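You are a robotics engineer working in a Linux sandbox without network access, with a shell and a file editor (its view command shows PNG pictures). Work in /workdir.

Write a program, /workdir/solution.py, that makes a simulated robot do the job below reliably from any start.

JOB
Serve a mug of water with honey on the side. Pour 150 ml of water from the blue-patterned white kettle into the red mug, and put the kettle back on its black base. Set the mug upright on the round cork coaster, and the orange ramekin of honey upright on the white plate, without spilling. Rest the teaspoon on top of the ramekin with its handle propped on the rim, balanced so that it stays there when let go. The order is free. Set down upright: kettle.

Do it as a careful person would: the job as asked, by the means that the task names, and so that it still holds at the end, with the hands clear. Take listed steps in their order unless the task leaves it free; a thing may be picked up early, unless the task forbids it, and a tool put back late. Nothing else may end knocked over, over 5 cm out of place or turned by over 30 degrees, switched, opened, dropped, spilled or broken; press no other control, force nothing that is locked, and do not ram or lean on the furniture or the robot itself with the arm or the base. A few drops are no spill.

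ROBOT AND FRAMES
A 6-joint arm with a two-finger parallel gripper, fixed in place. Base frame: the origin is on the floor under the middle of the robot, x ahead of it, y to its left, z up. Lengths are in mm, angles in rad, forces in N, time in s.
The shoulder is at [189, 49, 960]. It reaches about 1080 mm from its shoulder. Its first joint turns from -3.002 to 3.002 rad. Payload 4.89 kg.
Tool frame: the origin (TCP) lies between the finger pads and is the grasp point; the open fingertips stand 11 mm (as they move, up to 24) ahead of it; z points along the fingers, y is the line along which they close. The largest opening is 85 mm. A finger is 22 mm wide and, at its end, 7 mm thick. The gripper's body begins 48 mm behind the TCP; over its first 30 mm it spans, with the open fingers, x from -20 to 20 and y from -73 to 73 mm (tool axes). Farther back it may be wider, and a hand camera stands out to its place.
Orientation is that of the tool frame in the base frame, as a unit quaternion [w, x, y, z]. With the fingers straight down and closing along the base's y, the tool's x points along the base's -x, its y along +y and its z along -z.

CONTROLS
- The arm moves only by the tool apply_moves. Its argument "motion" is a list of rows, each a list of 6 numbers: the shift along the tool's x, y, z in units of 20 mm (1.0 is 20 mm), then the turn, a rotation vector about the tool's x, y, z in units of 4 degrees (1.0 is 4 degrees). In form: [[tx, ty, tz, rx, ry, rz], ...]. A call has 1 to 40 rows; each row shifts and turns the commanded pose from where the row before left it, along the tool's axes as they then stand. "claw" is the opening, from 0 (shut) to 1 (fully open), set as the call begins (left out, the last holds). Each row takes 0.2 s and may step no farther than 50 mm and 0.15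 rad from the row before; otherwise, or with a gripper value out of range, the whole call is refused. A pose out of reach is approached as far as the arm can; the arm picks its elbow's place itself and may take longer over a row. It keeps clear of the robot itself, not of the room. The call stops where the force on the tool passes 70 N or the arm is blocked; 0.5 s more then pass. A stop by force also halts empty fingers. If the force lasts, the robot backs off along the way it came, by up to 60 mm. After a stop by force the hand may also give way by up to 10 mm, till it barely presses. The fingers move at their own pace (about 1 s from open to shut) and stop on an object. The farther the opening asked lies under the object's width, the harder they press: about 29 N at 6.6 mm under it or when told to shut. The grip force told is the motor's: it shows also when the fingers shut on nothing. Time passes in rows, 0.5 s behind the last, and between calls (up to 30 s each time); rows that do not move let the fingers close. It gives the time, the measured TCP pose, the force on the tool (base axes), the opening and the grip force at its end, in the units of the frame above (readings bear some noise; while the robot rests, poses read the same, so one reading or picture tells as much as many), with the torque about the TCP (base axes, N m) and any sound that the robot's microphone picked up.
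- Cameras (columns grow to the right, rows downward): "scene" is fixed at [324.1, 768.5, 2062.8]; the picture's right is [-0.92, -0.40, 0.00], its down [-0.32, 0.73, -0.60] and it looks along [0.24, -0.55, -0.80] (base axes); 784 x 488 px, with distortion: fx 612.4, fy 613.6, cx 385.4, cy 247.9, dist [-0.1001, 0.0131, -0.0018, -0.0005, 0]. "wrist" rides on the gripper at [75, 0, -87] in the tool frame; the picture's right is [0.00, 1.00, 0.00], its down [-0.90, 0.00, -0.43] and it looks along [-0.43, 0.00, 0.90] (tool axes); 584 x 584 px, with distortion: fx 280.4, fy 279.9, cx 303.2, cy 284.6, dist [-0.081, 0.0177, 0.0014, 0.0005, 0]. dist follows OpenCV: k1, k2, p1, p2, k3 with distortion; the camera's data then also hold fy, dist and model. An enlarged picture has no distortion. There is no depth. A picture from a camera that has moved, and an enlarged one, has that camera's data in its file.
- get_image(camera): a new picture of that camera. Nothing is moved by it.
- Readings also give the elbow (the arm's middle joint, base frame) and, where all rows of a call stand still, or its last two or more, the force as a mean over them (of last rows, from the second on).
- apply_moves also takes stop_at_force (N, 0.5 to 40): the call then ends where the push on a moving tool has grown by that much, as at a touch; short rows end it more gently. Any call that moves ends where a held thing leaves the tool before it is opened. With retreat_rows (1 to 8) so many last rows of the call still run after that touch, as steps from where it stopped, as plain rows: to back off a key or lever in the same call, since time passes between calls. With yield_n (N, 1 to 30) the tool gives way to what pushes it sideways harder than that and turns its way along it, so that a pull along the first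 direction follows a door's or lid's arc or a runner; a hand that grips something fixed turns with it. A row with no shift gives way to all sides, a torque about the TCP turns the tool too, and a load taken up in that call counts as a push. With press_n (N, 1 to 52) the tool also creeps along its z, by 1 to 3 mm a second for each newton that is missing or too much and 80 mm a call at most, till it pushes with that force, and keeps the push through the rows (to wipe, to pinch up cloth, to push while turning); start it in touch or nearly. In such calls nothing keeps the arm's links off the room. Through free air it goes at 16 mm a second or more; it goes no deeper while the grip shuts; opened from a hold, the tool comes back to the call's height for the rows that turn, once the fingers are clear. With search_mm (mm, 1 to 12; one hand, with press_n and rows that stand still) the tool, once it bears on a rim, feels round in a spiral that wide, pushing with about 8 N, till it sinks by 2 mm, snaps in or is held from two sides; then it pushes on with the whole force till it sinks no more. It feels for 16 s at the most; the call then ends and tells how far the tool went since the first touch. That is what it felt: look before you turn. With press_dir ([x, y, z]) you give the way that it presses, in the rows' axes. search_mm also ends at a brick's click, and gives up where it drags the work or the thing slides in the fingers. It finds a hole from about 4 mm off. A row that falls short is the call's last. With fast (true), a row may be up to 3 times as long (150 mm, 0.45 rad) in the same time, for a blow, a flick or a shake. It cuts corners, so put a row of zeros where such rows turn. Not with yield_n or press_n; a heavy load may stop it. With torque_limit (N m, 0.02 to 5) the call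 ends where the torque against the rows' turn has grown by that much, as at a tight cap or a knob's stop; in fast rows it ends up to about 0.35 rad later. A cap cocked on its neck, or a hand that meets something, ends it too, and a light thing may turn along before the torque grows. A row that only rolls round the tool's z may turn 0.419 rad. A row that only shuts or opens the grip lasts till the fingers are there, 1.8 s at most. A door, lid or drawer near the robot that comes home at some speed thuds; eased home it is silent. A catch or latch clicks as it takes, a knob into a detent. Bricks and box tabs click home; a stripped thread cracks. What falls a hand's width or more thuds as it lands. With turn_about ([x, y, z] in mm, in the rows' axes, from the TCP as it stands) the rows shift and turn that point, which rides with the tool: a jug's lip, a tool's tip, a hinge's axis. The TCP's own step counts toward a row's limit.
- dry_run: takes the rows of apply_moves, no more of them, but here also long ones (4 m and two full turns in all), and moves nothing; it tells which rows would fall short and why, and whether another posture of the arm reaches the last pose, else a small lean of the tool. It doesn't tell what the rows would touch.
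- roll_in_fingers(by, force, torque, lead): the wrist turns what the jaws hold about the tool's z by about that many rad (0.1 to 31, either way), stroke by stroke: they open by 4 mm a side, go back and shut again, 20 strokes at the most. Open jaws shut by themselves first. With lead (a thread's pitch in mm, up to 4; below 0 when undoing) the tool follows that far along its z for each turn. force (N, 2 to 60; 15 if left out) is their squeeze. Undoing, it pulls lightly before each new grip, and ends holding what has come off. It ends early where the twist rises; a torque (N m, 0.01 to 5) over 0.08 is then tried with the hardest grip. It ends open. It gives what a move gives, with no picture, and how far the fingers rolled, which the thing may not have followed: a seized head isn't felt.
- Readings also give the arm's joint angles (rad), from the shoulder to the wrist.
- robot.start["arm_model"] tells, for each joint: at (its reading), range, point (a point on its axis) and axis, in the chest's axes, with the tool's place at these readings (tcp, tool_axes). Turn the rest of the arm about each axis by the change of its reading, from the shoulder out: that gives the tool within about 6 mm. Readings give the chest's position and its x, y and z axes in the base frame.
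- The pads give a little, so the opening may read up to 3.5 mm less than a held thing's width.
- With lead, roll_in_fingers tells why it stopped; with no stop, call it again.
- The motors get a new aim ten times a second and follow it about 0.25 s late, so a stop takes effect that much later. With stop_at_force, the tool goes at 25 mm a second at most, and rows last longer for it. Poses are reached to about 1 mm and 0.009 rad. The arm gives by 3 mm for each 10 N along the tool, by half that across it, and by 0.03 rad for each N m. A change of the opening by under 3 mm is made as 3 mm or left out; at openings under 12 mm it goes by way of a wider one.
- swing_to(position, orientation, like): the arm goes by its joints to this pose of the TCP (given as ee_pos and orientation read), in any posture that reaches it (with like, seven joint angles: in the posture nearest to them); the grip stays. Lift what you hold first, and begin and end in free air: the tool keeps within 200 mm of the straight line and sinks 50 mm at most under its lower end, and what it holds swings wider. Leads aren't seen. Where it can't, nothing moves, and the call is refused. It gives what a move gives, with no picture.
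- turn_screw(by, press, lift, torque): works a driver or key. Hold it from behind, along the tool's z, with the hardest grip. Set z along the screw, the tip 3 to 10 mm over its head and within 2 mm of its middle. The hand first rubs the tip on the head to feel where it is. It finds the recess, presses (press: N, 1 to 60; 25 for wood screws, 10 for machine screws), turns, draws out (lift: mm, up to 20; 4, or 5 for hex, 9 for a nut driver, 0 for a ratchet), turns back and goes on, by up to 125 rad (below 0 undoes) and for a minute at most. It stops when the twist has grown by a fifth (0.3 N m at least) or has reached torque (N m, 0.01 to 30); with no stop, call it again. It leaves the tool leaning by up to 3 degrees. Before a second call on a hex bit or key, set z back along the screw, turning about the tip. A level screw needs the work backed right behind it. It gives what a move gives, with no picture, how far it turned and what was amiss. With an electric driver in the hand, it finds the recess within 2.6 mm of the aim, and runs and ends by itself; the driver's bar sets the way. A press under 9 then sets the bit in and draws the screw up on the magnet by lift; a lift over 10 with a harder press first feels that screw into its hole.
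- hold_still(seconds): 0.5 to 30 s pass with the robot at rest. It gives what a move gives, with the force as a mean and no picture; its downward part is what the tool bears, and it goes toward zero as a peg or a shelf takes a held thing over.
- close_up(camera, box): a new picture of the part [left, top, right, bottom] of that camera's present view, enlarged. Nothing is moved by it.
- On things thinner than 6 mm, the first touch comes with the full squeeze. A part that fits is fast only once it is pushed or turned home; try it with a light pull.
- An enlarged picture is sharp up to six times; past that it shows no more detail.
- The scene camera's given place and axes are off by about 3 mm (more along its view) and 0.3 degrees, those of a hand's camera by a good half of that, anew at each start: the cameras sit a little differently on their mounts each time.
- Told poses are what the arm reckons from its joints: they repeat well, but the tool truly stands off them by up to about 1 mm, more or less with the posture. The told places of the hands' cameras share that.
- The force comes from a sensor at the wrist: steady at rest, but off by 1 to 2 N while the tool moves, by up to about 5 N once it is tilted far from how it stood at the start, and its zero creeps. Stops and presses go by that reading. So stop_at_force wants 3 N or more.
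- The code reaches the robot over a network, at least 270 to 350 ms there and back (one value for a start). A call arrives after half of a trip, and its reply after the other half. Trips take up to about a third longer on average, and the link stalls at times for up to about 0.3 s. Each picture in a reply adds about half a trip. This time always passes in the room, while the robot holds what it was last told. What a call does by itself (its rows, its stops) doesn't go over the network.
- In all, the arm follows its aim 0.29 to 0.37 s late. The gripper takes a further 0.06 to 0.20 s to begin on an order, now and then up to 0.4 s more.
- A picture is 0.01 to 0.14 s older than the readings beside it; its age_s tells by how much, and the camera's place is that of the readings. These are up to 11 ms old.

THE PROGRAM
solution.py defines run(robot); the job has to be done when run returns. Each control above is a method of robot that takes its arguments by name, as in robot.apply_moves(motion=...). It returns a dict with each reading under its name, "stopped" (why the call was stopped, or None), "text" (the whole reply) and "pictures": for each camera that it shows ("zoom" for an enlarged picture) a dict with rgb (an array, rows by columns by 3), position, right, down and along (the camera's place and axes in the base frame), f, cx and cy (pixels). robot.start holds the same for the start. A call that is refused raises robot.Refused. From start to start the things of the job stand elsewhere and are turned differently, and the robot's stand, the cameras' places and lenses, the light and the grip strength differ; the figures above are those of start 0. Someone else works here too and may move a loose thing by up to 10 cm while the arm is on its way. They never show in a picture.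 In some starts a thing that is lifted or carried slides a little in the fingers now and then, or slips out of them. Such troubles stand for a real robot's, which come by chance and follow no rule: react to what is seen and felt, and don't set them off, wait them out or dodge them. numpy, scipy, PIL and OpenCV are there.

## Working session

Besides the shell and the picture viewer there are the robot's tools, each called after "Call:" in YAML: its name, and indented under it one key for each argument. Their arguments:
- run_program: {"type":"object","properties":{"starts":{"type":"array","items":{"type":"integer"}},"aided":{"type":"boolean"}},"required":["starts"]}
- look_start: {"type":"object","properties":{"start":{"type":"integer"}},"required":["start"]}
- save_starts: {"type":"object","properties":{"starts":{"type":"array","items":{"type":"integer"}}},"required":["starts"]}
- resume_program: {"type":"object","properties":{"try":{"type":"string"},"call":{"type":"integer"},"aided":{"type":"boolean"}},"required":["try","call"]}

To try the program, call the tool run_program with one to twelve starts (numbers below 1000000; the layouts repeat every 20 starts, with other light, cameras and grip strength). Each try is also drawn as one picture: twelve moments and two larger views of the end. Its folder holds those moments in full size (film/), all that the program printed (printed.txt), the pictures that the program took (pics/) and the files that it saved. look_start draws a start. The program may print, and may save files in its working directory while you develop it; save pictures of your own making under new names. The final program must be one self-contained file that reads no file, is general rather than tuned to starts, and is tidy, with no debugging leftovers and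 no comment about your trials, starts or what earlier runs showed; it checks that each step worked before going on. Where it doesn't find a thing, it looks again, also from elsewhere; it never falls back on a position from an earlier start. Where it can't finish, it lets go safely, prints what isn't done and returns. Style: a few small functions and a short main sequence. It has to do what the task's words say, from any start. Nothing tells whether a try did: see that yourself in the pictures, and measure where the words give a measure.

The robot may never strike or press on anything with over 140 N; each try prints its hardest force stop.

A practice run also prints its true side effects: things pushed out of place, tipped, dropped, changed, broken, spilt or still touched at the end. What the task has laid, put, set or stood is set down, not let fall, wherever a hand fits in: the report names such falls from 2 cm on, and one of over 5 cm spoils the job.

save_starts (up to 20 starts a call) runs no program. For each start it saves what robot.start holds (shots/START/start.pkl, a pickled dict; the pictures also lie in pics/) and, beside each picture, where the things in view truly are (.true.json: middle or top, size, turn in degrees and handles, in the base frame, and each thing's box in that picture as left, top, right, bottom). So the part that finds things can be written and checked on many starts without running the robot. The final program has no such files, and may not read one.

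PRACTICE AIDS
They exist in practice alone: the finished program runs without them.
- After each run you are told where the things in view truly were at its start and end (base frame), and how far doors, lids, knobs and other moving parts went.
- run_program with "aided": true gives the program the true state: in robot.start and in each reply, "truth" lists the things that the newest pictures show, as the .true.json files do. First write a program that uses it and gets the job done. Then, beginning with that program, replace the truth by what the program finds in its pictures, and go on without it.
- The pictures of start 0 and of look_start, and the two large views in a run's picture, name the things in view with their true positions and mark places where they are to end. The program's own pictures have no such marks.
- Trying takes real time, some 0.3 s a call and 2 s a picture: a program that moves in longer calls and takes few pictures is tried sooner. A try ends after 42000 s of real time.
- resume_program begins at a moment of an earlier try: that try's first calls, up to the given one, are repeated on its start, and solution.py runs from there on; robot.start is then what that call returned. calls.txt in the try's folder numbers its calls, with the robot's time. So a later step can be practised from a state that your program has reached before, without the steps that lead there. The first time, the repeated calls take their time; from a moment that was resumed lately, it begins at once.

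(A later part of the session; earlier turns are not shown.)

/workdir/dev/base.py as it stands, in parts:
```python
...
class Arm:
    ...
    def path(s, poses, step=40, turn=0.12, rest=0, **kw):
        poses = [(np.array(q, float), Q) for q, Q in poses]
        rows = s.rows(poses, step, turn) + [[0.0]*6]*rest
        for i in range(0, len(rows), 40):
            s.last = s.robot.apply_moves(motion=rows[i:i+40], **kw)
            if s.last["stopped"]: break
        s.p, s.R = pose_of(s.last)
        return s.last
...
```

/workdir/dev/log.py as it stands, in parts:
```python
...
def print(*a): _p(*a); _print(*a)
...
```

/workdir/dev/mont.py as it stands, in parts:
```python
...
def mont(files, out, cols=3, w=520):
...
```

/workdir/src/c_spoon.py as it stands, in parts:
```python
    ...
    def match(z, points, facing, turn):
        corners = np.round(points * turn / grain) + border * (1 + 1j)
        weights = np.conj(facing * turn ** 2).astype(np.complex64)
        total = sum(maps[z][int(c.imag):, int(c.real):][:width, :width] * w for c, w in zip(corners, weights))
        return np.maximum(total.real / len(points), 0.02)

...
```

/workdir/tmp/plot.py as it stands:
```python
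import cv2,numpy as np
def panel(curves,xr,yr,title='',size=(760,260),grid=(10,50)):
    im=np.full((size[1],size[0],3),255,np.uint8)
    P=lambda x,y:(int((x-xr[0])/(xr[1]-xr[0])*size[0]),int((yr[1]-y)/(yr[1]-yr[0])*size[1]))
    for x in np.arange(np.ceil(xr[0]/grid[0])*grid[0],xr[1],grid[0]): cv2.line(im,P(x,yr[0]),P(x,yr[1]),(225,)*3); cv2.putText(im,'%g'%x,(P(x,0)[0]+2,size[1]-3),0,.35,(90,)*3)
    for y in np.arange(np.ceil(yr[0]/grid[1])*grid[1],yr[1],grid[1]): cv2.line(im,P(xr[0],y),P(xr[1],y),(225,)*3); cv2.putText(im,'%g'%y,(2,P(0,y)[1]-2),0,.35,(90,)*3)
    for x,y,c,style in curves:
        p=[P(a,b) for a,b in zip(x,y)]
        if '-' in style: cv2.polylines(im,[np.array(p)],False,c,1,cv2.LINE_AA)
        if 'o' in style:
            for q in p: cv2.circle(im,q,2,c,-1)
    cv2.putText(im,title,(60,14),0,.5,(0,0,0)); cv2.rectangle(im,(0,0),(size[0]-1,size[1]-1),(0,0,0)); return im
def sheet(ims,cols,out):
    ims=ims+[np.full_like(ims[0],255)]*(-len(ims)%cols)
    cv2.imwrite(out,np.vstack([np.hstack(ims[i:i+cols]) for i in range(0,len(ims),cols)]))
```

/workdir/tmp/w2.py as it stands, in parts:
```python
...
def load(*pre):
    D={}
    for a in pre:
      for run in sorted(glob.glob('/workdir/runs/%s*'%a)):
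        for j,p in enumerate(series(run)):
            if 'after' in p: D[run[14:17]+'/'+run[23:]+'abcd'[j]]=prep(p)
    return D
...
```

```bash
cd /workdir && for d in runs/020_*; do echo "--- $d"; grep -E "WATER|^ *[0-9]+ +[0-9.]+ run |Trouble|== pour" $d/log.txt | cut -c1-170; done
```

```text
--- runs/020_start1
 44  83.9 WATER 0.0 view 57.9
 58 116.3 == pour wall 318 [130.5]
 80 158.5 run 2.2 of 130.5 brim 66.42 3.35
 84 164.8 run 3.5 of 130.5 brim 67.39 2.67
 91 176.7 run 41.1 of 130.5 brim 70.00 0.08
100 192.0 run 116.5 of 130.5 brim 74.87 0.02
104 197.9 run 130.1 of 130.5 brim 75.21 0.31
130 248.3 WATER 157.5 view 57.7
--- runs/020_start10
 44  81.8 WATER 0.0 view 57.8
 58 114.7 == pour wall 307 [130.5]
 82 158.4 run 2.8 of 130.5 brim 69.87 1.95
 91 174.2 run 103.4 of 130.5 brim 73.36 0.02
 96 182.1 run 120.5 of 130.5 brim 74.50 0.27
100 188.2 run 128.5 of 130.5 brim 75.14 0.46
128 241.7 WATER 156.5 view 57.8
182 315.5 Trouble: the arm fell short: stopped in row 8: the held thing left the tool; the commanded pose is now the measured one
--- runs/020_start11
 44  81.0 WATER 0.0 view 58.0
 58 113.2 == pour wall 309 [130.5]
 83 160.0 run 30.9 of 130.5 brim 67.82 0.14
 92 175.1 run 111.0 of 130.5 brim 72.75 0.02
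 96 180.9 run 129.7 of 130.5 brim 73.83 0.29
120 227.4 WATER 155.5 view 58.0
--- runs/020_start120
 44  80.9 WATER 0.0 view 57.9
 58 113.7 == pour wall 315 [130.5]
 80 156.5 run 0.8 of 130.5 brim 68.11 2.55
 84 162.9 run 10.8 of 130.5 brim 68.04 1.82
 92 176.4 run 67.2 of 130.5 brim 69.92 0.04
 99 188.3 run 129.5 of 130.5 brim 73.38 0.04
127 241.6 WATER 171.0 view 57.8
--- runs/020_start123
 44  82.8 WATER 0.0 view 57.6
 58 115.7 == pour wall 315 [130.5]
 82 159.5 run 0.8 of 130.5 brim 67.61 2.77
 86 165.8 run 4.3 of 130.5 brim 72.02 1.26
 93 177.5 run 50.4 of 130.5 brim 75.49 0.06
101 190.9 run 115.4 of 130.5 brim 79.85 0.03
105 197.0 run 124.9 of 130.5 brim 80.21 0.39
135 255.0 WATER 194.8 view 57.4
--- runs/020_start13
 44  82.2 WATER 0.0 view 57.9
 58 116.0 == pour wall 316 [130.5]
 85 164.7 run 1.0 of 130.5 brim 67.60 2.76
 92 176.7 run 44.3 of 130.5 brim 70.71 0.07
100 190.2 run 123.4 of 130.5 brim 74.12 0.03
104 196.2 run 134.3 of 130.5 brim 74.90 0.42
128 245.4 WATER 193.8 view 58.0
--- runs/020_start15
 44  77.7 WATER 0.0 view 57.9
 58 108.4 == pour wall 292 [130.5]
 94 165.1 run 0.9 of 130.5 brim 69.60 2.08
103 180.1 run 85.1 of 130.5 brim 72.79 0.03
110 191.2 run 119.3 of 130.5 brim 75.25 0.07
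114 196.9 run 132.6 of 130.5 brim 75.91 0.34
148 254.9 WATER 185.5 view 57.4
--- runs/020_start17
 44  79.7 WATER 0.0 view 58.1
 58 112.0 == pour wall 304 [130.5]
 82 156.0 run 1.3 of 130.5 brim 68.54 2.38
 86 162.4 run 17.3 of 130.5 brim 69.07 1.11
 94 176.0 run 87.9 of 130.5 brim 74.13 0.03
100 185.5 run 118.6 of 130.5 brim 76.95 0.38
104 191.4 run 131.5 of 130.5 brim 76.95 0.38
128 240.3 WATER 179.3 view 57.9
--- runs/020_start4
 44  79.1 WATER 0.0 view 58.0
 58 111.8 == pour wall 304 [130.5]
 80 152.2 run 0.3 of 130.5 brim 67.54 2.82
 84 158.3 run 3.8 of 130.5 brim 68.79 1.98
 88 164.6 run 10.9 of 130.5 brim 70.93 1.01
 96 177.9 run 81.5 of 130.5 brim 76.71 0.04
102 187.7 run 108.4 of 130.5 brim 78.24 0.11
106 193.6 run 132.7 of 130.5 brim 78.96 0.20
134 246.5 WATER 186.5 view 57.7
175 310.7 Trouble: the arm fell short: stopped in row 9: the held thing left the tool; the commanded pose is now the measured one
--- runs/020_start6
 16  32.9 Trouble: the arm fell short: stopped in row 7: the held thing left the tool; the commanded pose is now the measured one
 45  80.8 WATER 0.0 view 57.9
 59 113.1 == pour wall 339 [130.5]
 83 155.4 run 0.6 of 130.5 brim 67.98 2.61
 87 161.7 run 2.1 of 130.5 brim 68.73 2.11
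 95 175.5 run 60.9 of 130.5 brim 71.70 0.04
103 189.1 run 136.1 of 130.5 brim 75.91 0.03
131 242.0 WATER 173.1 view 57.9
--- runs/020_start8
 30  60.1 WATER 0.0 view 58.2
 44  93.5 == pour wall 239 [130.5]
 66 137.0 run 0.4 of 130.5 brim 66.97 3.12
 70 143.4 run 1.0 of 130.5 brim 68.05 2.45
 79 159.0 run 85.7 of 130.5 brim 71.32 0.03
 86 170.7 run 121.4 of 130.5 brim 73.20 0.06
 90 176.7 run 129.7 of 130.5 brim 73.76 0.43
122 233.4 WATER 135.8 view 58.0
136 265.3 == pour wall 4122 [148.2]
160 311.4 run 144.2 of 148.2 brim 74.20 0.47
194 371.8 WATER 153.4 view 58.0
--- runs/020_start9
 44  83.9 WATER 0.0 view 57.8
 58 116.0 == pour wall 322 [130.5]
 82 159.8 run 17.5 of 130.5 brim 68.22 1.39
 90 173.5 run 80.2 of 130.5 brim 71.57 0.04
 97 184.9 run 125.7 of 130.5 brim 73.42 0.05
129 244.6 WATER 162.7 view 57.8
```

```bash
cd /workdir && cat > tmp/x1.py <<'E'
import pickle,sys,re,numpy as np
from scipy.spatial.transform import Rotation as R
def series(d):
    L=pickle.load(open(d+'/log.pkl','rb')); lines=open(d+'/log.txt').read().split('\n')
    kl={}
    for l in lines:
        m=re.match(r'\s*(\d+)\s+[\d.]+ kettle \[.*?pitch ([-\d.]+).*?phi ([-\d.]+).*tilt (\d+)$',l)
        if m: kl[int(m[1])]=(float(m[2]),float(m[3]),int(m[4]))
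    on=False
    starts=[int(l.split()[0]) for l in lines if '== pour' in l]; ends=[int(l.split()[0]) for l in lines if '== peek' in l and 'base' in l]
    W=[(int(l.split()[0]),l.split()[3]) for l in lines if 'WATER' in l]
    for s,e in zip(starts,ends):
        print('=====',d,'W',[w for c,w in W if c>e][0])
        seen=False
        for i in range(s,e):
            n,kw,r=L['calls'][i]
            if i+1 in kl:
                if kl[i+1][0]>55: seen=True
                if seen: print('%4d          pitch %.1f phi %.1f true %d'%(i+1,*kl[i+1]))
            if not seen or 'force' not in r: continue
            w,x,y,z=r['orientation']; M=R.from_quat([x,y,z,w]).as_matrix(); roll=np.degrees(np.arctan2(M[2,0],-M[2,1]))
            mf=r.get('mean force')
            print('%4d %6.1f %s n%2d roll %.1f z %.0f load %6.0f %s gap %.1f T %s'%(i+1,r['time'],n[:4],len(kw.get('motion',[])),roll,r['ee_pos'][2],-102*r['force'][2],'' if mf is None else 'mean %.1f'%(-102*mf[2]),r['finger_gap'],r['ft_torque']))
for s in sys.argv[1:]: series('runs/'+s)
E
python3 tmp/x1.py 020_start123 020_start13 020_start8
```

```text
===== runs/020_start123 W 194.8
  73          pitch 58.7 phi 63.5 true 57
  74  148.5 appl n 1 roll 124.7 z 1229 load   1581  gap 17.5 T [-0.51, -0.32, 0.1]
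  75          pitch 57.4 phi 67.3 true 58
  76  151.2 appl n 2 roll 128.5 z 1230 load   1622  gap 16.8 T [-0.49, -0.35, 0.11]
  77          pitch 60.6 phi 67.8 true 60
  79  154.8 appl n 3 roll 135.3 z 1231 load   1601  gap 15.5 T [-0.35, -0.3, 0.16]
  80  156.7 hold n 0 roll 135.3 z 1231 load   1571 mean 1579.0 gap 15.5 T [-0.34, -0.26, 0.15]
  81          pitch 64.5 phi 70.9 true 64
  82  159.5 hold n 0 roll 135.3 z 1231 load   1581 mean 1580.0 gap 15.5 T [-0.34, -0.27, 0.11]
  83  161.1 appl n 3 roll 142.0 z 1236 load   1632  gap 15.5 T [-0.14, -0.32, 0.16]
  84  162.9 hold n 0 roll 142.3 z 1237 load   1663 mean 1655.5 gap 15.5 T [-0.13, -0.33, 0.14]
  85          pitch 71.6 phi 70.3 true 71
  86  165.8 hold n 0 roll 142.3 z 1237 load   1652 mean 1658.5 gap 15.5 T [-0.13, -0.31, 0.15]
  87  167.3 appl n 2 roll 148.0 z 1247 load   1571  gap 15.5 T [-0.03, -0.25, 0.17]
  88  169.1 hold n 0 roll 148.0 z 1247 load   1561 mean 1583.0 gap 15.5 T [0.02, -0.23, 0.17]
  89          pitch 76.3 phi 71.7 true 76
  90  172.0 hold n 0 roll 148.0 z 1247 load   1540 mean 1556.5 gap 15.5 T [0.03, -0.24, 0.19]
  91  173.9 hold n 0 roll 148.0 z 1247 load   1540 mean 1555.5 gap 15.5 T [0.03, -0.24, 0.17]
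  92  175.7 hold n 0 roll 148.0 z 1247 load   1550 mean 1556.5 gap 15.5 T [0.03, -0.26, 0.18]
  93  177.5 hold n 0 roll 148.0 z 1247 load   1550 mean 1553.5 gap 15.5 T [0.04, -0.25, 0.16]
  94  178.9 appl n 2 roll 152.2 z 1254 load   1520  gap 15.5 T [0.13, -0.23, 0.08]
  95  180.8 hold n 0 roll 152.2 z 1254 load   1489 mean 1498.4 gap 15.5 T [0.14, -0.21, 0.09]
  96          pitch 80.6 phi 71.6 true 80
  97  183.6 hold n 0 roll 152.2 z 1254 load   1459 mean 1473.9 gap 15.5 T [0.13, -0.19, 0.11]
  98  185.4 hold n 0 roll 152.2 z 1254 load   1459 mean 1466.8 gap 15.5 T [0.14, -0.2, 0.09]
  99  187.3 hold n 0 roll 152.2 z 1254 load   1469 mean 1462.7 gap 15.5 T [0.15, -0.22, 0.12]
 100  189.1 hold n 0 roll 152.2 z 1254 load   1469 mean 1462.7 gap 15.5 T [0.14, -0.21, 0.08]
 101  190.9 hold n 0 roll 152.2 z 1254 load   1459 mean 1460.6 gap 15.5 T [0.15, -0.22, 0.1]
 102  192.1 appl n 1 roll 153.1 z 1255 load   1418  gap 15.5 T [0.14, -0.14, 0.18]
 103  193.9 hold n 0 roll 152.9 z 1255 load   1418 mean 1422.9 gap 15.5 T [0.15, -0.14, 0.17]
 104          pitch 80.8 phi 72.2 true 81
 105  197.0 hold n 0 roll 152.9 z 1255 load   1418 mean 1415.8 gap 15.5 T [0.15, -0.15, 0.17]
 106  199.5 appl n 7 roll 128.9 z 1258 load   1428  gap 15.5 T [-0.41, -0.36, 0.04]
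 107          pitch 57.2 phi 71.7 true 57
 108  203.0 appl n 7 roll 103.8 z 1224 load   1459  gap 18.8 T [-0.84, -0.48, 0.1]
 109          pitch 39.1 phi 64.7 true 40
 110  206.6 appl n 7 roll 78.6 z 1189 load   1357  gap 23.2 T [-1.14, -0.42, 0.11]
 111          pitch 23.1 phi 55.5 true 25
 112  209.9 appl n 7 roll 53.8 z 1154 load   1387  gap 26.5 T [-1.36, -0.48, 0.1]
 113          pitch 4.6 phi 49.2 true 6
 114  212.4 appl n 2 roll 47.1 z 1152 load   1408  gap 26.8 T [-1.34, -0.54, 0.14]
 115          pitch -2.0 phi 49.0 true 0
===== runs/020_start13 W 193.8
  74          pitch 56.0 phi 62.1 true 56
  75  152.0 appl n 2 roll 123.2 z 1228 load   1785  gap 18.1 T [-0.62, -0.32, 0.16]
  76          pitch 58.2 phi 65.0 true 57
  77  154.3 appl n 1 roll 125.7 z 1228 load   1744  gap 17.3 T [-0.58, -0.29, 0.24]
  78          pitch 58.3 phi 67.4 true 58
  79  156.5 appl n 1 roll 128.6 z 1229 load   1775  gap 16.5 T [-0.53, -0.3, 0.25]
  80          pitch 59.7 phi 68.9 true 59
  82  159.8 appl n 3 roll 135.5 z 1230 load   1765  gap 15.7 T [-0.38, -0.28, 0.32]
  83  161.7 hold n 0 roll 135.8 z 1230 load   1867 mean 1846.2 gap 15.7 T [-0.39, -0.41, 0.33]
  84          pitch 64.5 phi 70.9 true 64
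  85  164.7 hold n 0 roll 135.8 z 1230 load   1836 mean 1846.2 gap 15.7 T [-0.39, -0.36, 0.33]
  86  166.2 appl n 3 roll 142.5 z 1237 load   1724  gap 15.7 T [-0.2, -0.24, 0.33]
  87  168.1 hold n 0 roll 142.7 z 1236 load   1775 mean 1772.8 gap 15.7 T [-0.17, -0.36, 0.21]
  88          pitch 71.5 phi 71.0 true 71
  89  171.1 hold n 0 roll 142.7 z 1236 load   1744 mean 1755.4 gap 15.7 T [-0.17, -0.35, 0.2]
  90  172.9 hold n 0 roll 142.7 z 1236 load   1744 mean 1748.3 gap 15.7 T [-0.16, -0.35, 0.21]
  91  174.8 hold n 0 roll 142.7 z 1236 load   1724 mean 1743.2 gap 15.7 T [-0.16, -0.33, 0.2]
  92  176.7 hold n 0 roll 142.7 z 1236 load   1734 mean 1744.2 gap 15.7 T [-0.17, -0.35, 0.2]
  93  178.0 appl n 2 roll 146.8 z 1245 load   1734  gap 15.7 T [-0.04, -0.37, 0.13]
  94  179.8 hold n 0 roll 147.0 z 1244 load   1642 mean 1650.4 gap 15.7 T [-0.03, -0.32, 0.25]
  95          pitch 74.9 phi 71.9 true 75
  96  182.8 hold n 0 roll 147.0 z 1245 load   1632 mean 1623.8 gap 15.7 T [-0.03, -0.32, 0.25]
  97  184.7 hold n 0 roll 147.0 z 1245 load   1622 mean 1614.7 gap 15.7 T [-0.03, -0.33, 0.22]
  98  186.5 hold n 0 roll 147.0 z 1245 load   1612 mean 1604.5 gap 15.7 T [-0.03, -0.31, 0.22]
  99  188.4 hold n 0 roll 147.0 z 1245 load   1601 mean 1597.3 gap 15.7 T [-0.02, -0.31, 0.23]
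 100  190.2 hold n 0 roll 147.0 z 1245 load   1612 mean 1593.2 gap 15.7 T [-0.02, -0.33, 0.25]
 101  191.4 appl n 1 roll 147.7 z 1244 load   1601  gap 15.7 T [0.0, -0.3, 0.19]
 102  193.3 hold n 0 roll 147.7 z 1244 load   1581 mean 1600.4 gap 15.7 T [-0.01, -0.28, 0.21]
 103          pitch 75.6 phi 72.1 true 76
 104  196.2 hold n 0 roll 147.7 z 1244 load   1601 mean 1597.3 gap 15.7 T [-0.01, -0.32, 0.2]
 105  198.8 appl n 7 roll 123.0 z 1241 load   1530  gap 15.7 T [-0.61, -0.26, 0.22]
 106          pitch 51.5 phi 71.5 true 52
 107  202.3 appl n 7 roll 98.2 z 1201 load   1530  gap 19.2 T [-1.06, -0.22, 0.18]
 108          pitch 36.1 phi 62.1 true 36
 109  205.8 appl n 7 roll 73.1 z 1169 load   1489  gap 23.2 T [-1.37, -0.16, 0.12]
 110          pitch 18.9 phi 54.2 true 19
 111  209.0 appl n 6 roll 52.3 z 1138 load   1530  gap 25.1 T [-1.51, -0.2, 0.24]
 112          pitch 1.5 phi 50.8 true 2
===== runs/020_start8 W 135.8
  59          pitch 55.7 phi 74.7 true 56
  60  128.5 appl n 2 roll 135.7 z 1234 load   1714  gap 22.0 T [-0.3, -0.33, 0.01]
  61          pitch 59.4 phi 76.3 true 59
  63  132.2 appl n 3 roll 142.9 z 1234 load   1744  gap 20.0 T [-0.27, -0.35, 0.12]
  64  134.1 hold n 0 roll 142.8 z 1234 load   1744 mean 1734.0 gap 20.0 T [-0.26, -0.35, 0.11]
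  65          pitch 62.4 phi 80.5 true 61
  66  137.0 hold n 0 roll 142.9 z 1234 load   1744 mean 1735.0 gap 20.0 T [-0.27, -0.35, 0.1]
  67  138.6 appl n 3 roll 149.7 z 1237 load   1734  gap 19.2 T [-0.14, -0.29, 0.08]
  68  140.5 hold n 0 roll 149.7 z 1237 load   1744 mean 1724.8 gap 19.2 T [-0.14, -0.32, 0.12]
  69          pitch 65.2 phi 84.5 true 65
  70  143.4 hold n 0 roll 149.7 z 1237 load   1734 mean 1727.9 gap 19.2 T [-0.16, -0.31, 0.08]
  71  145.0 appl n 3 roll 156.5 z 1241 load   1652  gap 19.2 T [-0.01, -0.15, 0.07]
  72  146.9 hold n 0 roll 156.9 z 1242 load   1642 mean 1656.5 gap 19.2 T [0.04, -0.16, 0.04]
  73          pitch 72.0 phi 84.5 true 72
  74  149.8 hold n 0 roll 156.9 z 1242 load   1622 mean 1632.0 gap 19.2 T [0.05, -0.18, 0.01]
  75  151.7 hold n 0 roll 156.9 z 1242 load   1612 mean 1620.8 gap 19.2 T [0.05, -0.18, 0.04]
  76  153.5 hold n 0 roll 156.9 z 1242 load   1612 mean 1613.6 gap 19.2 T [0.05, -0.18, 0.04]
  77  155.4 hold n 0 roll 156.9 z 1242 load   1601 mean 1606.5 gap 19.2 T [0.05, -0.17, 0.02]
  78  157.2 hold n 0 roll 156.9 z 1242 load   1612 mean 1603.4 gap 19.2 T [0.06, -0.18, 0.04]
  79  159.0 hold n 0 roll 156.9 z 1242 load   1601 mean 1599.4 gap 19.2 T [0.05, -0.17, 0.04]
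  80  160.3 appl n 1 roll 159.0 z 1245 load   1632  gap 19.2 T [0.13, -0.22, 0.09]
  81  162.1 hold n 0 roll 159.3 z 1245 load   1601 mean 1604.5 gap 19.2 T [0.12, -0.18, 0.13]
  82          pitch 73.9 phi 85.1 true 74
  83  165.1 hold n 0 roll 159.3 z 1245 load   1581 mean 1586.1 gap 19.2 T [0.12, -0.18, 0.13]
  84  166.9 hold n 0 roll 159.3 z 1245 load   1571 mean 1583.0 gap 19.2 T [0.12, -0.16, 0.11]
  85  168.8 hold n 0 roll 159.3 z 1245 load   1601 mean 1581.0 gap 19.2 T [0.13, -0.2, 0.14]
  86  170.7 hold n 0 roll 159.3 z 1245 load   1571 mean 1580.0 gap 19.2 T [0.13, -0.17, 0.12]
  87  171.8 appl n 1 roll 159.8 z 1245 load   1561  gap 19.2 T [0.13, -0.15, 0.11]
  88  173.7 hold n 0 roll 159.9 z 1245 load   1550 mean 1553.5 gap 19.2 T [0.13, -0.15, 0.07]
  89          pitch 74.3 phi 85.5 true 75
  90  176.7 hold n 0 roll 159.9 z 1245 load   1540 mean 1550.4 gap 19.2 T [0.13, -0.13, 0.06]
  91  179.3 appl n 7 roll 135.2 z 1245 load   1561  gap 19.2 T [-0.52, -0.3, -0.01]
  92          pitch 52.1 phi 83.2 true 52
  93  182.8 appl n 7 roll 110.4 z 1210 load   1550  gap 20.8 T [-0.87, -0.4, 0.01]
  94          pitch 38.0 phi 72.3 true 39
  95  186.2 appl n 7 roll 85.6 z 1180 load   1530  gap 21.6 T [-1.32, -0.47, 0.05]
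  96          pitch 15.6 phi 70.1 true 16
  97  189.3 appl n 5 roll 67.8 z 1149 load   1540  gap 23.1 T [-1.46, -0.52, 0.03]
  98          pitch 3.1 phi 64.7 true 3
  99  191.8 appl n 2 roll 62.3 z 1147 load   1510  gap 24.1 T [-1.46, -0.51, -0.01]
 100          pitch -0.5 phi 62.8 true 2
===== runs/020_start8 W 153.4
 149          pitch 56.7 phi 76.2 true 56
 150  298.4 appl n 4 roll 142.2 z 1234 load   1520  gap 20.0 T [-0.3, -0.22, 0.08]
 151          pitch 59.4 phi 82.9 true 59
 152  301.3 appl n 4 roll 150.7 z 1236 load   1571  gap 19.2 T [-0.11, -0.24, 0.06]
 153          pitch 66.2 phi 84.6 true 66
 154  303.6 appl n 2 roll 155.9 z 1240 load   1601  gap 19.2 T [-0.01, -0.19, 0.07]
 155          pitch 70.8 phi 85.1 true 71
 157  306.7 appl n 2 roll 159.9 z 1246 load   1581  gap 19.2 T [0.16, -0.19, 0.06]
 158  308.5 hold n 0 roll 160.2 z 1246 load   1561 mean 1563.7 gap 19.2 T [0.14, -0.18, 0.01]
 159          pitch 74.7 phi 85.2 true 75
 160  311.4 hold n 0 roll 160.2 z 1246 load   1561 mean 1558.6 gap 19.2 T [0.15, -0.19, 0.01]
 161  313.9 appl n 7 roll 136.0 z 1246 load   1561  gap 19.2 T [-0.5, -0.38, -0.02]
 162          pitch 51.2 phi 84.8 true 51
 163  317.7 appl n 7 roll 110.4 z 1208 load   1530  gap 20.8 T [-0.8, -0.45, -0.03]
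 164          pitch 38.2 phi 72.2 true 39
 165  321.2 appl n 7 roll 85.8 z 1181 load   1499  gap 21.2 T [-1.29, -0.48, 0.03]
 166          pitch 15.6 phi 70.2 true 16
 167  324.6 appl n 5 roll 68.1 z 1149 load   1540  gap 23.1 T [-1.45, -0.55, -0.04]
 168          pitch 3.0 phi 65.0 true 3
 169  326.9 appl n 2 roll 63.0 z 1147 load   1489  gap 23.7 T [-1.44, -0.51, 0.09]
 170          pitch 0.2 phi 62.9 true 1
```

```bash
cd /workdir && cat tmp/p1.py; cat dev/mont.py; ls runs/020_start13 runs/020_start13/film; ls runs/020_start13/pics | wc -l; ls runs/*/pics | grep -c scene; for d in runs/020_*; do echo $d $(grep "spot mug 110" $d/log.txt | cut -c1-120) $(ls $d/pics | grep scene.png); done; ls tmp | head -150 | tr '\n' ' '
```

```text
import pickle,glob,json,sys,numpy as np
def files(run):
    """call number (log) -> picture file"""
    L=pickle.load(open(run+'/log.pkl','rb')); fs=sorted(f for f in glob.glob(run+'/pics/*.png') if not f.split('/')[-1].startswith('000'))
    J=[json.load(open(f[:-3]+'json')) for f in fs]; out={}; j=0
    for i,(name,kw,r) in enumerate(L['calls']):
        if name in('get_image','close_up'):
            p=next(iter(r['pictures'].values())); k=j
            while k<len(fs) and not (np.allclose(J[k]['position'],p['position'],atol=.2) and abs(J[k]['f']-p['f'])<.5 and np.allclose(J[k]['along'],p['along'],atol=2e-3) and abs(J[k]['cx']-p['cx'])<.5): k+=1
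            if k<len(fs): out[i+1]=fs[k]; j=k+1
    return out
if __name__=='__main__':
    F=files(sys.argv[1]); print(*[F[int(n)] for n in sys.argv[2:]])
import sys, cv2, numpy as np
def mont(files, out, cols=3, w=520):
    ims=[cv2.imread(f) if isinstance(f,str) else f for f in files]
    ims=[cv2.resize(i,(w,int(i.shape[0]*w/i.shape[1])),interpolation=cv2.INTER_AREA if i.shape[1]>w else cv2.INTER_CUBIC) for i in ims]
    rows=[]
    for i in range(0,len(ims),cols):
        r=ims[i:i+cols]; h=max(x.shape[0] for x in r)
        row=np.zeros((h,w*cols,3),np.uint8)
        for j,x in enumerate(r): row[:x.shape[0],j*w:j*w+w]=x
        rows.append(row)
    cv2.imwrite(out,np.vstack(rows))
if __name__=="__main__":
    mont(sys.argv[4:],sys.argv[1],int(sys.argv[2]),int(sys.argv[3]))
runs/020_start13:
calls.txt
film
film.png
log.pkl
log.txt
pics
printed.txt
solution.py

runs/020_start13/film:
00_0s.png
01_24s.png
02_47s.png
03_74s.png
04_92s.png
05_112s.png
06_144s.png
07_168s.png
08_199s.png
09_246s.png
10_291s.png
11_332s.png
132
182
runs/020_start1 76 150.5 spot mug 110 score 0.12 None truth [753.0, 269.0, 962.0] 000_scene.png 096_scene.png
runs/020_start10 78 150.3 spot mug 110 score 0.97 [745.6 398.4 915. ] err [ 0.7 -3.9 0. ] dyaw -4.1 tilt 0 000_scene.png 099_scene.png
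runs/020_start11 76 146.8 spot mug 110 score 0.68 [695.1 297.1 915. ] err [-0.8 1.1 0. ] dyaw -2.9 tilt 0 000_scene.png 097_scene.png
runs/020_start120 76 148.6 spot mug 110 score 0.87 [702. 291.9 915. ] err [2. 1.4 0. ] dyaw 1.6 tilt 0 000_scene.png 097_scene.png
runs/020_start123 78 151.2 spot mug 110 score 0.06 None truth [710.0, 383.0, 962.0] 000_scene.png 098_scene.png
runs/020_start13 81 156.5 spot mug 110 score 0.12 None truth [686.0, 285.0, 962.0] 000_scene.png 101_scene.png
runs/020_start15 90 157.3 spot mug 110 score 0.23 None truth [768.0, 385.0, 962.0] 000_scene.png 112_scene.png
runs/020_start17 78 148.0 spot mug 110 score 1.00 [702.9 288.3 915. ] err [ 2.5 -10.7 0. ] dyaw -3.9 tilt 0 000_scene.png 099_scene.png
runs/020_start4 76 144.2 spot mug 110 score 0.21 None truth [776.0, 313.0, 962.0] 000_scene.png 096_scene.png
runs/020_start6 79 147.5 spot mug 110 score 0.29 None truth [769.0, 303.0, 962.0] 000_scene.png 100_scene.png
runs/020_start8 62 128.5 spot mug 110 score 0.20 None truth [671.0, 312.0, 962.0] 156 303.6 spot mug 110 score 0.21 None truth [671.0, 312.0, 962.0] 000_scene.png 079_scene.png 187_scene.png
runs/020_start9 78 151.9 spot mug 110 score 0.80 [782.8 305.3 915. ] err [3.5 4.7 0. ] dyaw 7.4 tilt 0 000_scene.png 099_scene.png
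a.png b.png c1.py chk.py g1.py g2.py g3.py g4.py g5.py g6.py g7.py g8.py gp.py k1.py k2.py k3.py k7.py lay.py m.png m0.png m1.png m2.png m3.png o.png p1.py plot.py r1.py s1.py s10.py s2.py s3.py s4.py s5.py s6.py s7.py s8.py s9.py spoons.pkl u1.py v1.py v2.py v3.py v4.py w1.py w2.py w3.png w3.py w4.py w5.py w6.py w7.py x1.py zooms.pkl 
```

```bash
cd /workdir && cat > tmp/x2.py <<'E'
import glob,json,cv2,numpy as np,re,sys
sys.path.insert(0,'dev'); from mont import mont
ims=[]
for d in sorted(glob.glob('runs/020_*')):
    f=sorted(glob.glob(d+'/pics/*_scene.png'))[1]; J=json.load(open(f[:-3]+'json'))
    l=[l for l in open(d+'/log.txt') if 'spot mug 8 ' in l][0]; p=np.array(re.search(r'\[(.*?)\]',l)[1].split(),float)+[0,0,93]
    v=p-J['position']; x,y,z=[v@np.array(J[k]) for k in('right','down','along')]
    u,w=int(J['cx']+J['f']*x/z),int(J['cy']+J['f']*y/z)
    im=cv2.imread(f); im=cv2.copyMakeBorder(im,100,100,100,100,0)[w+100-80:w+100+80,u+100-100:u+100+100]
    im=cv2.resize(im,None,fx=2,fy=2,interpolation=cv2.INTER_CUBIC); cv2.putText(im,d[9:]+' %d %d %d'%tuple(J['position']),(3,16),0,.55,(0,255,255),2); ims.append(im)
    print(d,J['position'],'elev %.1f az %.1f dist %.0f f %.0f'%(np.degrees(np.arcsin(-v[2]/np.linalg.norm(v))),np.degrees(np.arctan2(-v[1],-v[0])),np.linalg.norm(v),J['f']))
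mont(ims,'tmp/a.png',4,400)
E
python3 tmp/x2.py
```

```text
runs/020_start1 [121.0, -511.0, 1761.5] elev 37.2 az -128.1 dist 1247 f 598
runs/020_start10 [327.5, 863.6, 1635.3] elev 45.3 az 132.4 dist 883 f 612
runs/020_start11 [-70.9, 686.0, 1889.4] elev 45.7 az 152.8 dist 1233 f 612
runs/020_start120 [286.8, 597.7, 1728.1] elev 54.3 az 143.5 dist 887 f 481
runs/020_start123 [343.5, -481.8, 1834.4] elev 41.9 az -113.1 dist 1238 f 531
runs/020_start13 [486.1, -756.8, 1660.9] elev 31.3 az -101.6 dist 1257 f 534
runs/020_start15 [315.2, -525.9, 1707.8] elev 34.8 az -117.2 dist 1225 f 554
runs/020_start17 [427.9, 665.4, 1663.8] elev 55.2 az 126.3 dist 799 f 612
runs/020_start4 [525.9, -785.0, 1642.9] elev 29.8 az -103.0 dist 1277 f 518
runs/020_start6 [14.9, -927.3, 1801.9] elev 29.0 az -122.1 dist 1639 f 612
runs/020_start8 [261.4, -608.6, 1804.0] elev 38.4 az -114.9 dist 1282 f 507
runs/020_start9 [595.3, 496.5, 1897.8] elev 73.2 az 133.8 dist 930 f 437
```

View /workdir/tmp/a.png

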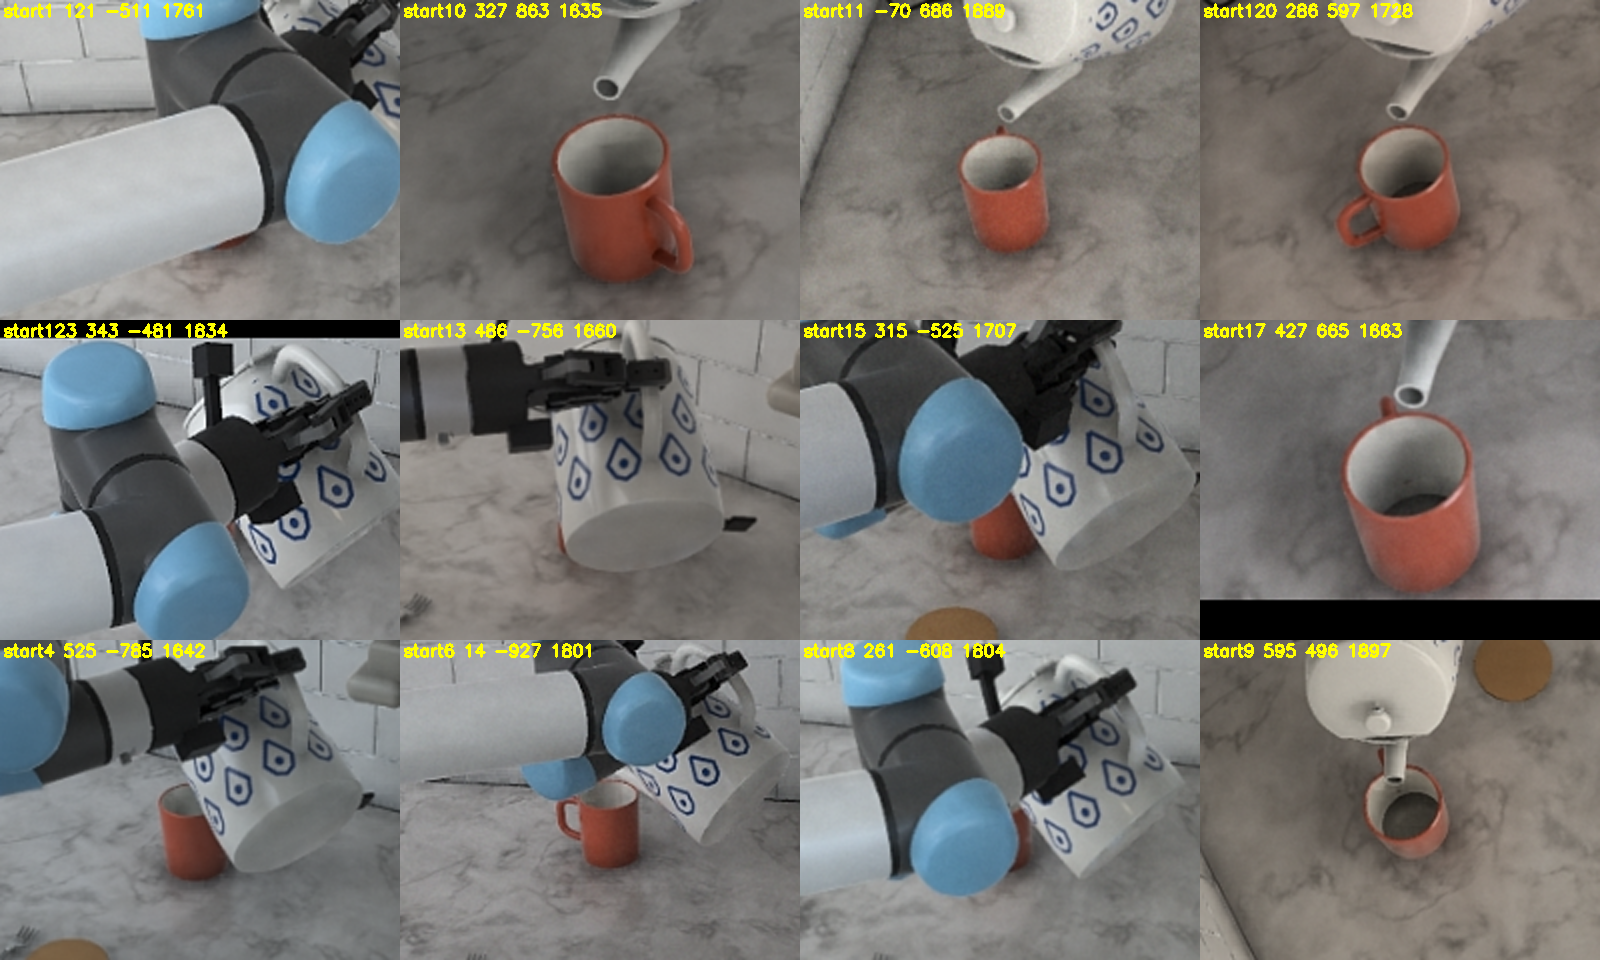

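```bash
cd /workdir && python3 dev/mont.py tmp/a.png 3 520 $(python3 tmp/p1.py runs/020_start13 61 88 103) $(python3 tmp/p1.py runs/020_start8 47 82 159); cat tmp/w4.py; cat tmp/w7.py
```

```text
from w2 import *
from plot import *
def whiten(d,first=7,creep=4,tau=6,white=1.8,off=22,trend=2):
    o=d['obs']; t=o[:,0]; same=o[:,2][:,None]==o[:,2]; isf=np.r_[True,np.diff(o[:,2])>0]; th=np.interp(t,d['ts'],d['th']); th-=th.mean()
    C=creep**2*np.exp(-abs(t[:,None]-t)/tau)+np.diag(white**2+first**2*isf)+off**2*same+1000**2+trend**2*np.outer(th,th)
    return np.linalg.inv(np.linalg.cholesky(C))
def res2(d,V,W): o=d['obs']; return W@(o[:,1]-o[:,1].mean()+np.interp(o[:,0],d['ts'],V))
if __name__=='__main__':
  D=load('017'); names=list(D); N=len(D)
  for first in (0,7):
   Ws=[whiten(d,first) for d in D.values()]
   for pw in (1,1.5,2,2.5):
    def f(x,mode):
        return np.concatenate([np.r_[res2(d,V:=sim(d,x[2+i],x[0]*(1+x[2+N+i]),x[1],pw),Ws[i]),(V[-1]-d['level'])/4,x[2+N+i]/mode] for i,d in enumerate(D.values())])
    for mode in (.001,.15):
        x0=np.r_[20,3,[d['th'].max()-d['level']/20-.7 for d in D.values()],np.zeros(N)]
        s=least_squares(f,x0,args=(mode,),x_scale=np.r_[1,.3,np.full(N,.3),np.full(N,min(mode,.03))],max_nfev=25); x=s.x
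        print(first,pw,mode,'chi2 %.0f / %d'%(2*s.cost,len(s.fun)-2*N-N),'k %.1f tau %.2f'%tuple(x[:2]),'th0',x[2:2+N],'k',x[0]*(1+x[2+N:]) if mode>.1 else '')
        if first and pw==1.5 and mode>.1:
            ims=[]
            for i,(n,d) in enumerate(D.items()):
                V=sim(d,x[2+i],x[0]*(1+x[2+N+i]),x[1],pw); o=d['obs']; t0=d['ts'][0]; c=[(d['ts']-t0,-V,(0,0,255),'-')]
                for e in np.unique(o[:,2]):
                    m=o[:,2]==e; r=o[m,1]+np.interp(o[m,0],d['ts'],V); c.append((o[m,0]-t0,o[m,1]-r[1:].mean(),(255,0,0),'o'))
                ims.append(panel(c,(0,62),(-220,20),'%s level %.0f'%(n,d['level'])))
            sheet(ims,2,'w3.png')
  print(names)
from w5 import *
HEADS=np.arange(-300.,300); K=19.3
def left(t): return HEADS/(1+.0112*t*np.maximum(HEADS,0)**.5)**2
def let_run(w,step,amount,P,B):
    t0=w.move(step)-.3; first,t1=w.weigh(); tilt=w.track()
    belief=np.exp(-.5*((tilt-HEADS/K-B[0])/np.hypot(B[1],P['jit']))**2)+1e-4
    while True:
        load,t=w.weigh(); t-=t0
        odds=belief*np.exp(-.5*((first-load-left(t1-t0)+left(t))/P['sd'])**2); odds/=odds.sum()
        head=odds@left(t+2); run=odds@HEADS-head
        if run+.0225*max(head,0)**1.5>amount or head<P['ebb']:
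            B[:]=tilt-head/K,np.sqrt(odds@(left(t+2)-head)**2)/K; return run,tilt
def pour(w,amount,P,B):
    tilt=w.track(); w.bias=.4*w.r.normal(); poured=0
    for _ in range(40):
        low=B[0]-P['z']*B[1]
        if tilt<low-P['near']:
            w.move(min(18 if tilt<35 else 9,low-P['near']+2-tilt)); tilt=w.track(); continue
        run,tilt=let_run(w,max(low-tilt+min(amount-poured+P['b'],P['H'])/K,.5),amount-poured,P,B); poured+=run
        if poured>amount-P['close']: break
    w.move(-25); w.go(1); w.th=20; w.q=[]
def trial(a):
    seed,P=a; w=World(seed,P); B=[66.5,3.5]; pour(w,P['aim'],P,B); V,t,n=w.V,w.t,w.steps; m=w.r.uniform(10,45); pour(w,m,P,B)
    return V-P['aim'],t,n,w.V-V-m,w.t-t
def ev(**k):
    P=dict(dict(base,sd=5.5,jit=.7,z=1,ebb=20,near=4,b=20,H=130,close=6,aim=125),**k); R=np.array(pool.map(trial,[(s,P) for s in range(1000)]))
    print(k,'first %.1f +- %.1f q99 %.0f t %.0f steps %.1f | top-up %.1f +- %.1f q99 %.0f t %.0f'%(R[:,0].mean(),R[:,0].std(),np.quantile(R[:,0],.99),R[:,1].mean(),R[:,2].mean(),R[:,3].mean(),R[:,3].std(),np.quantile(R[:,3],.99),R[:,4].mean()),flush=True)
if __name__=='__main__':
    pool=Pool(2)
    for k in eval(sys.argv[1]): ev(**k)
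```

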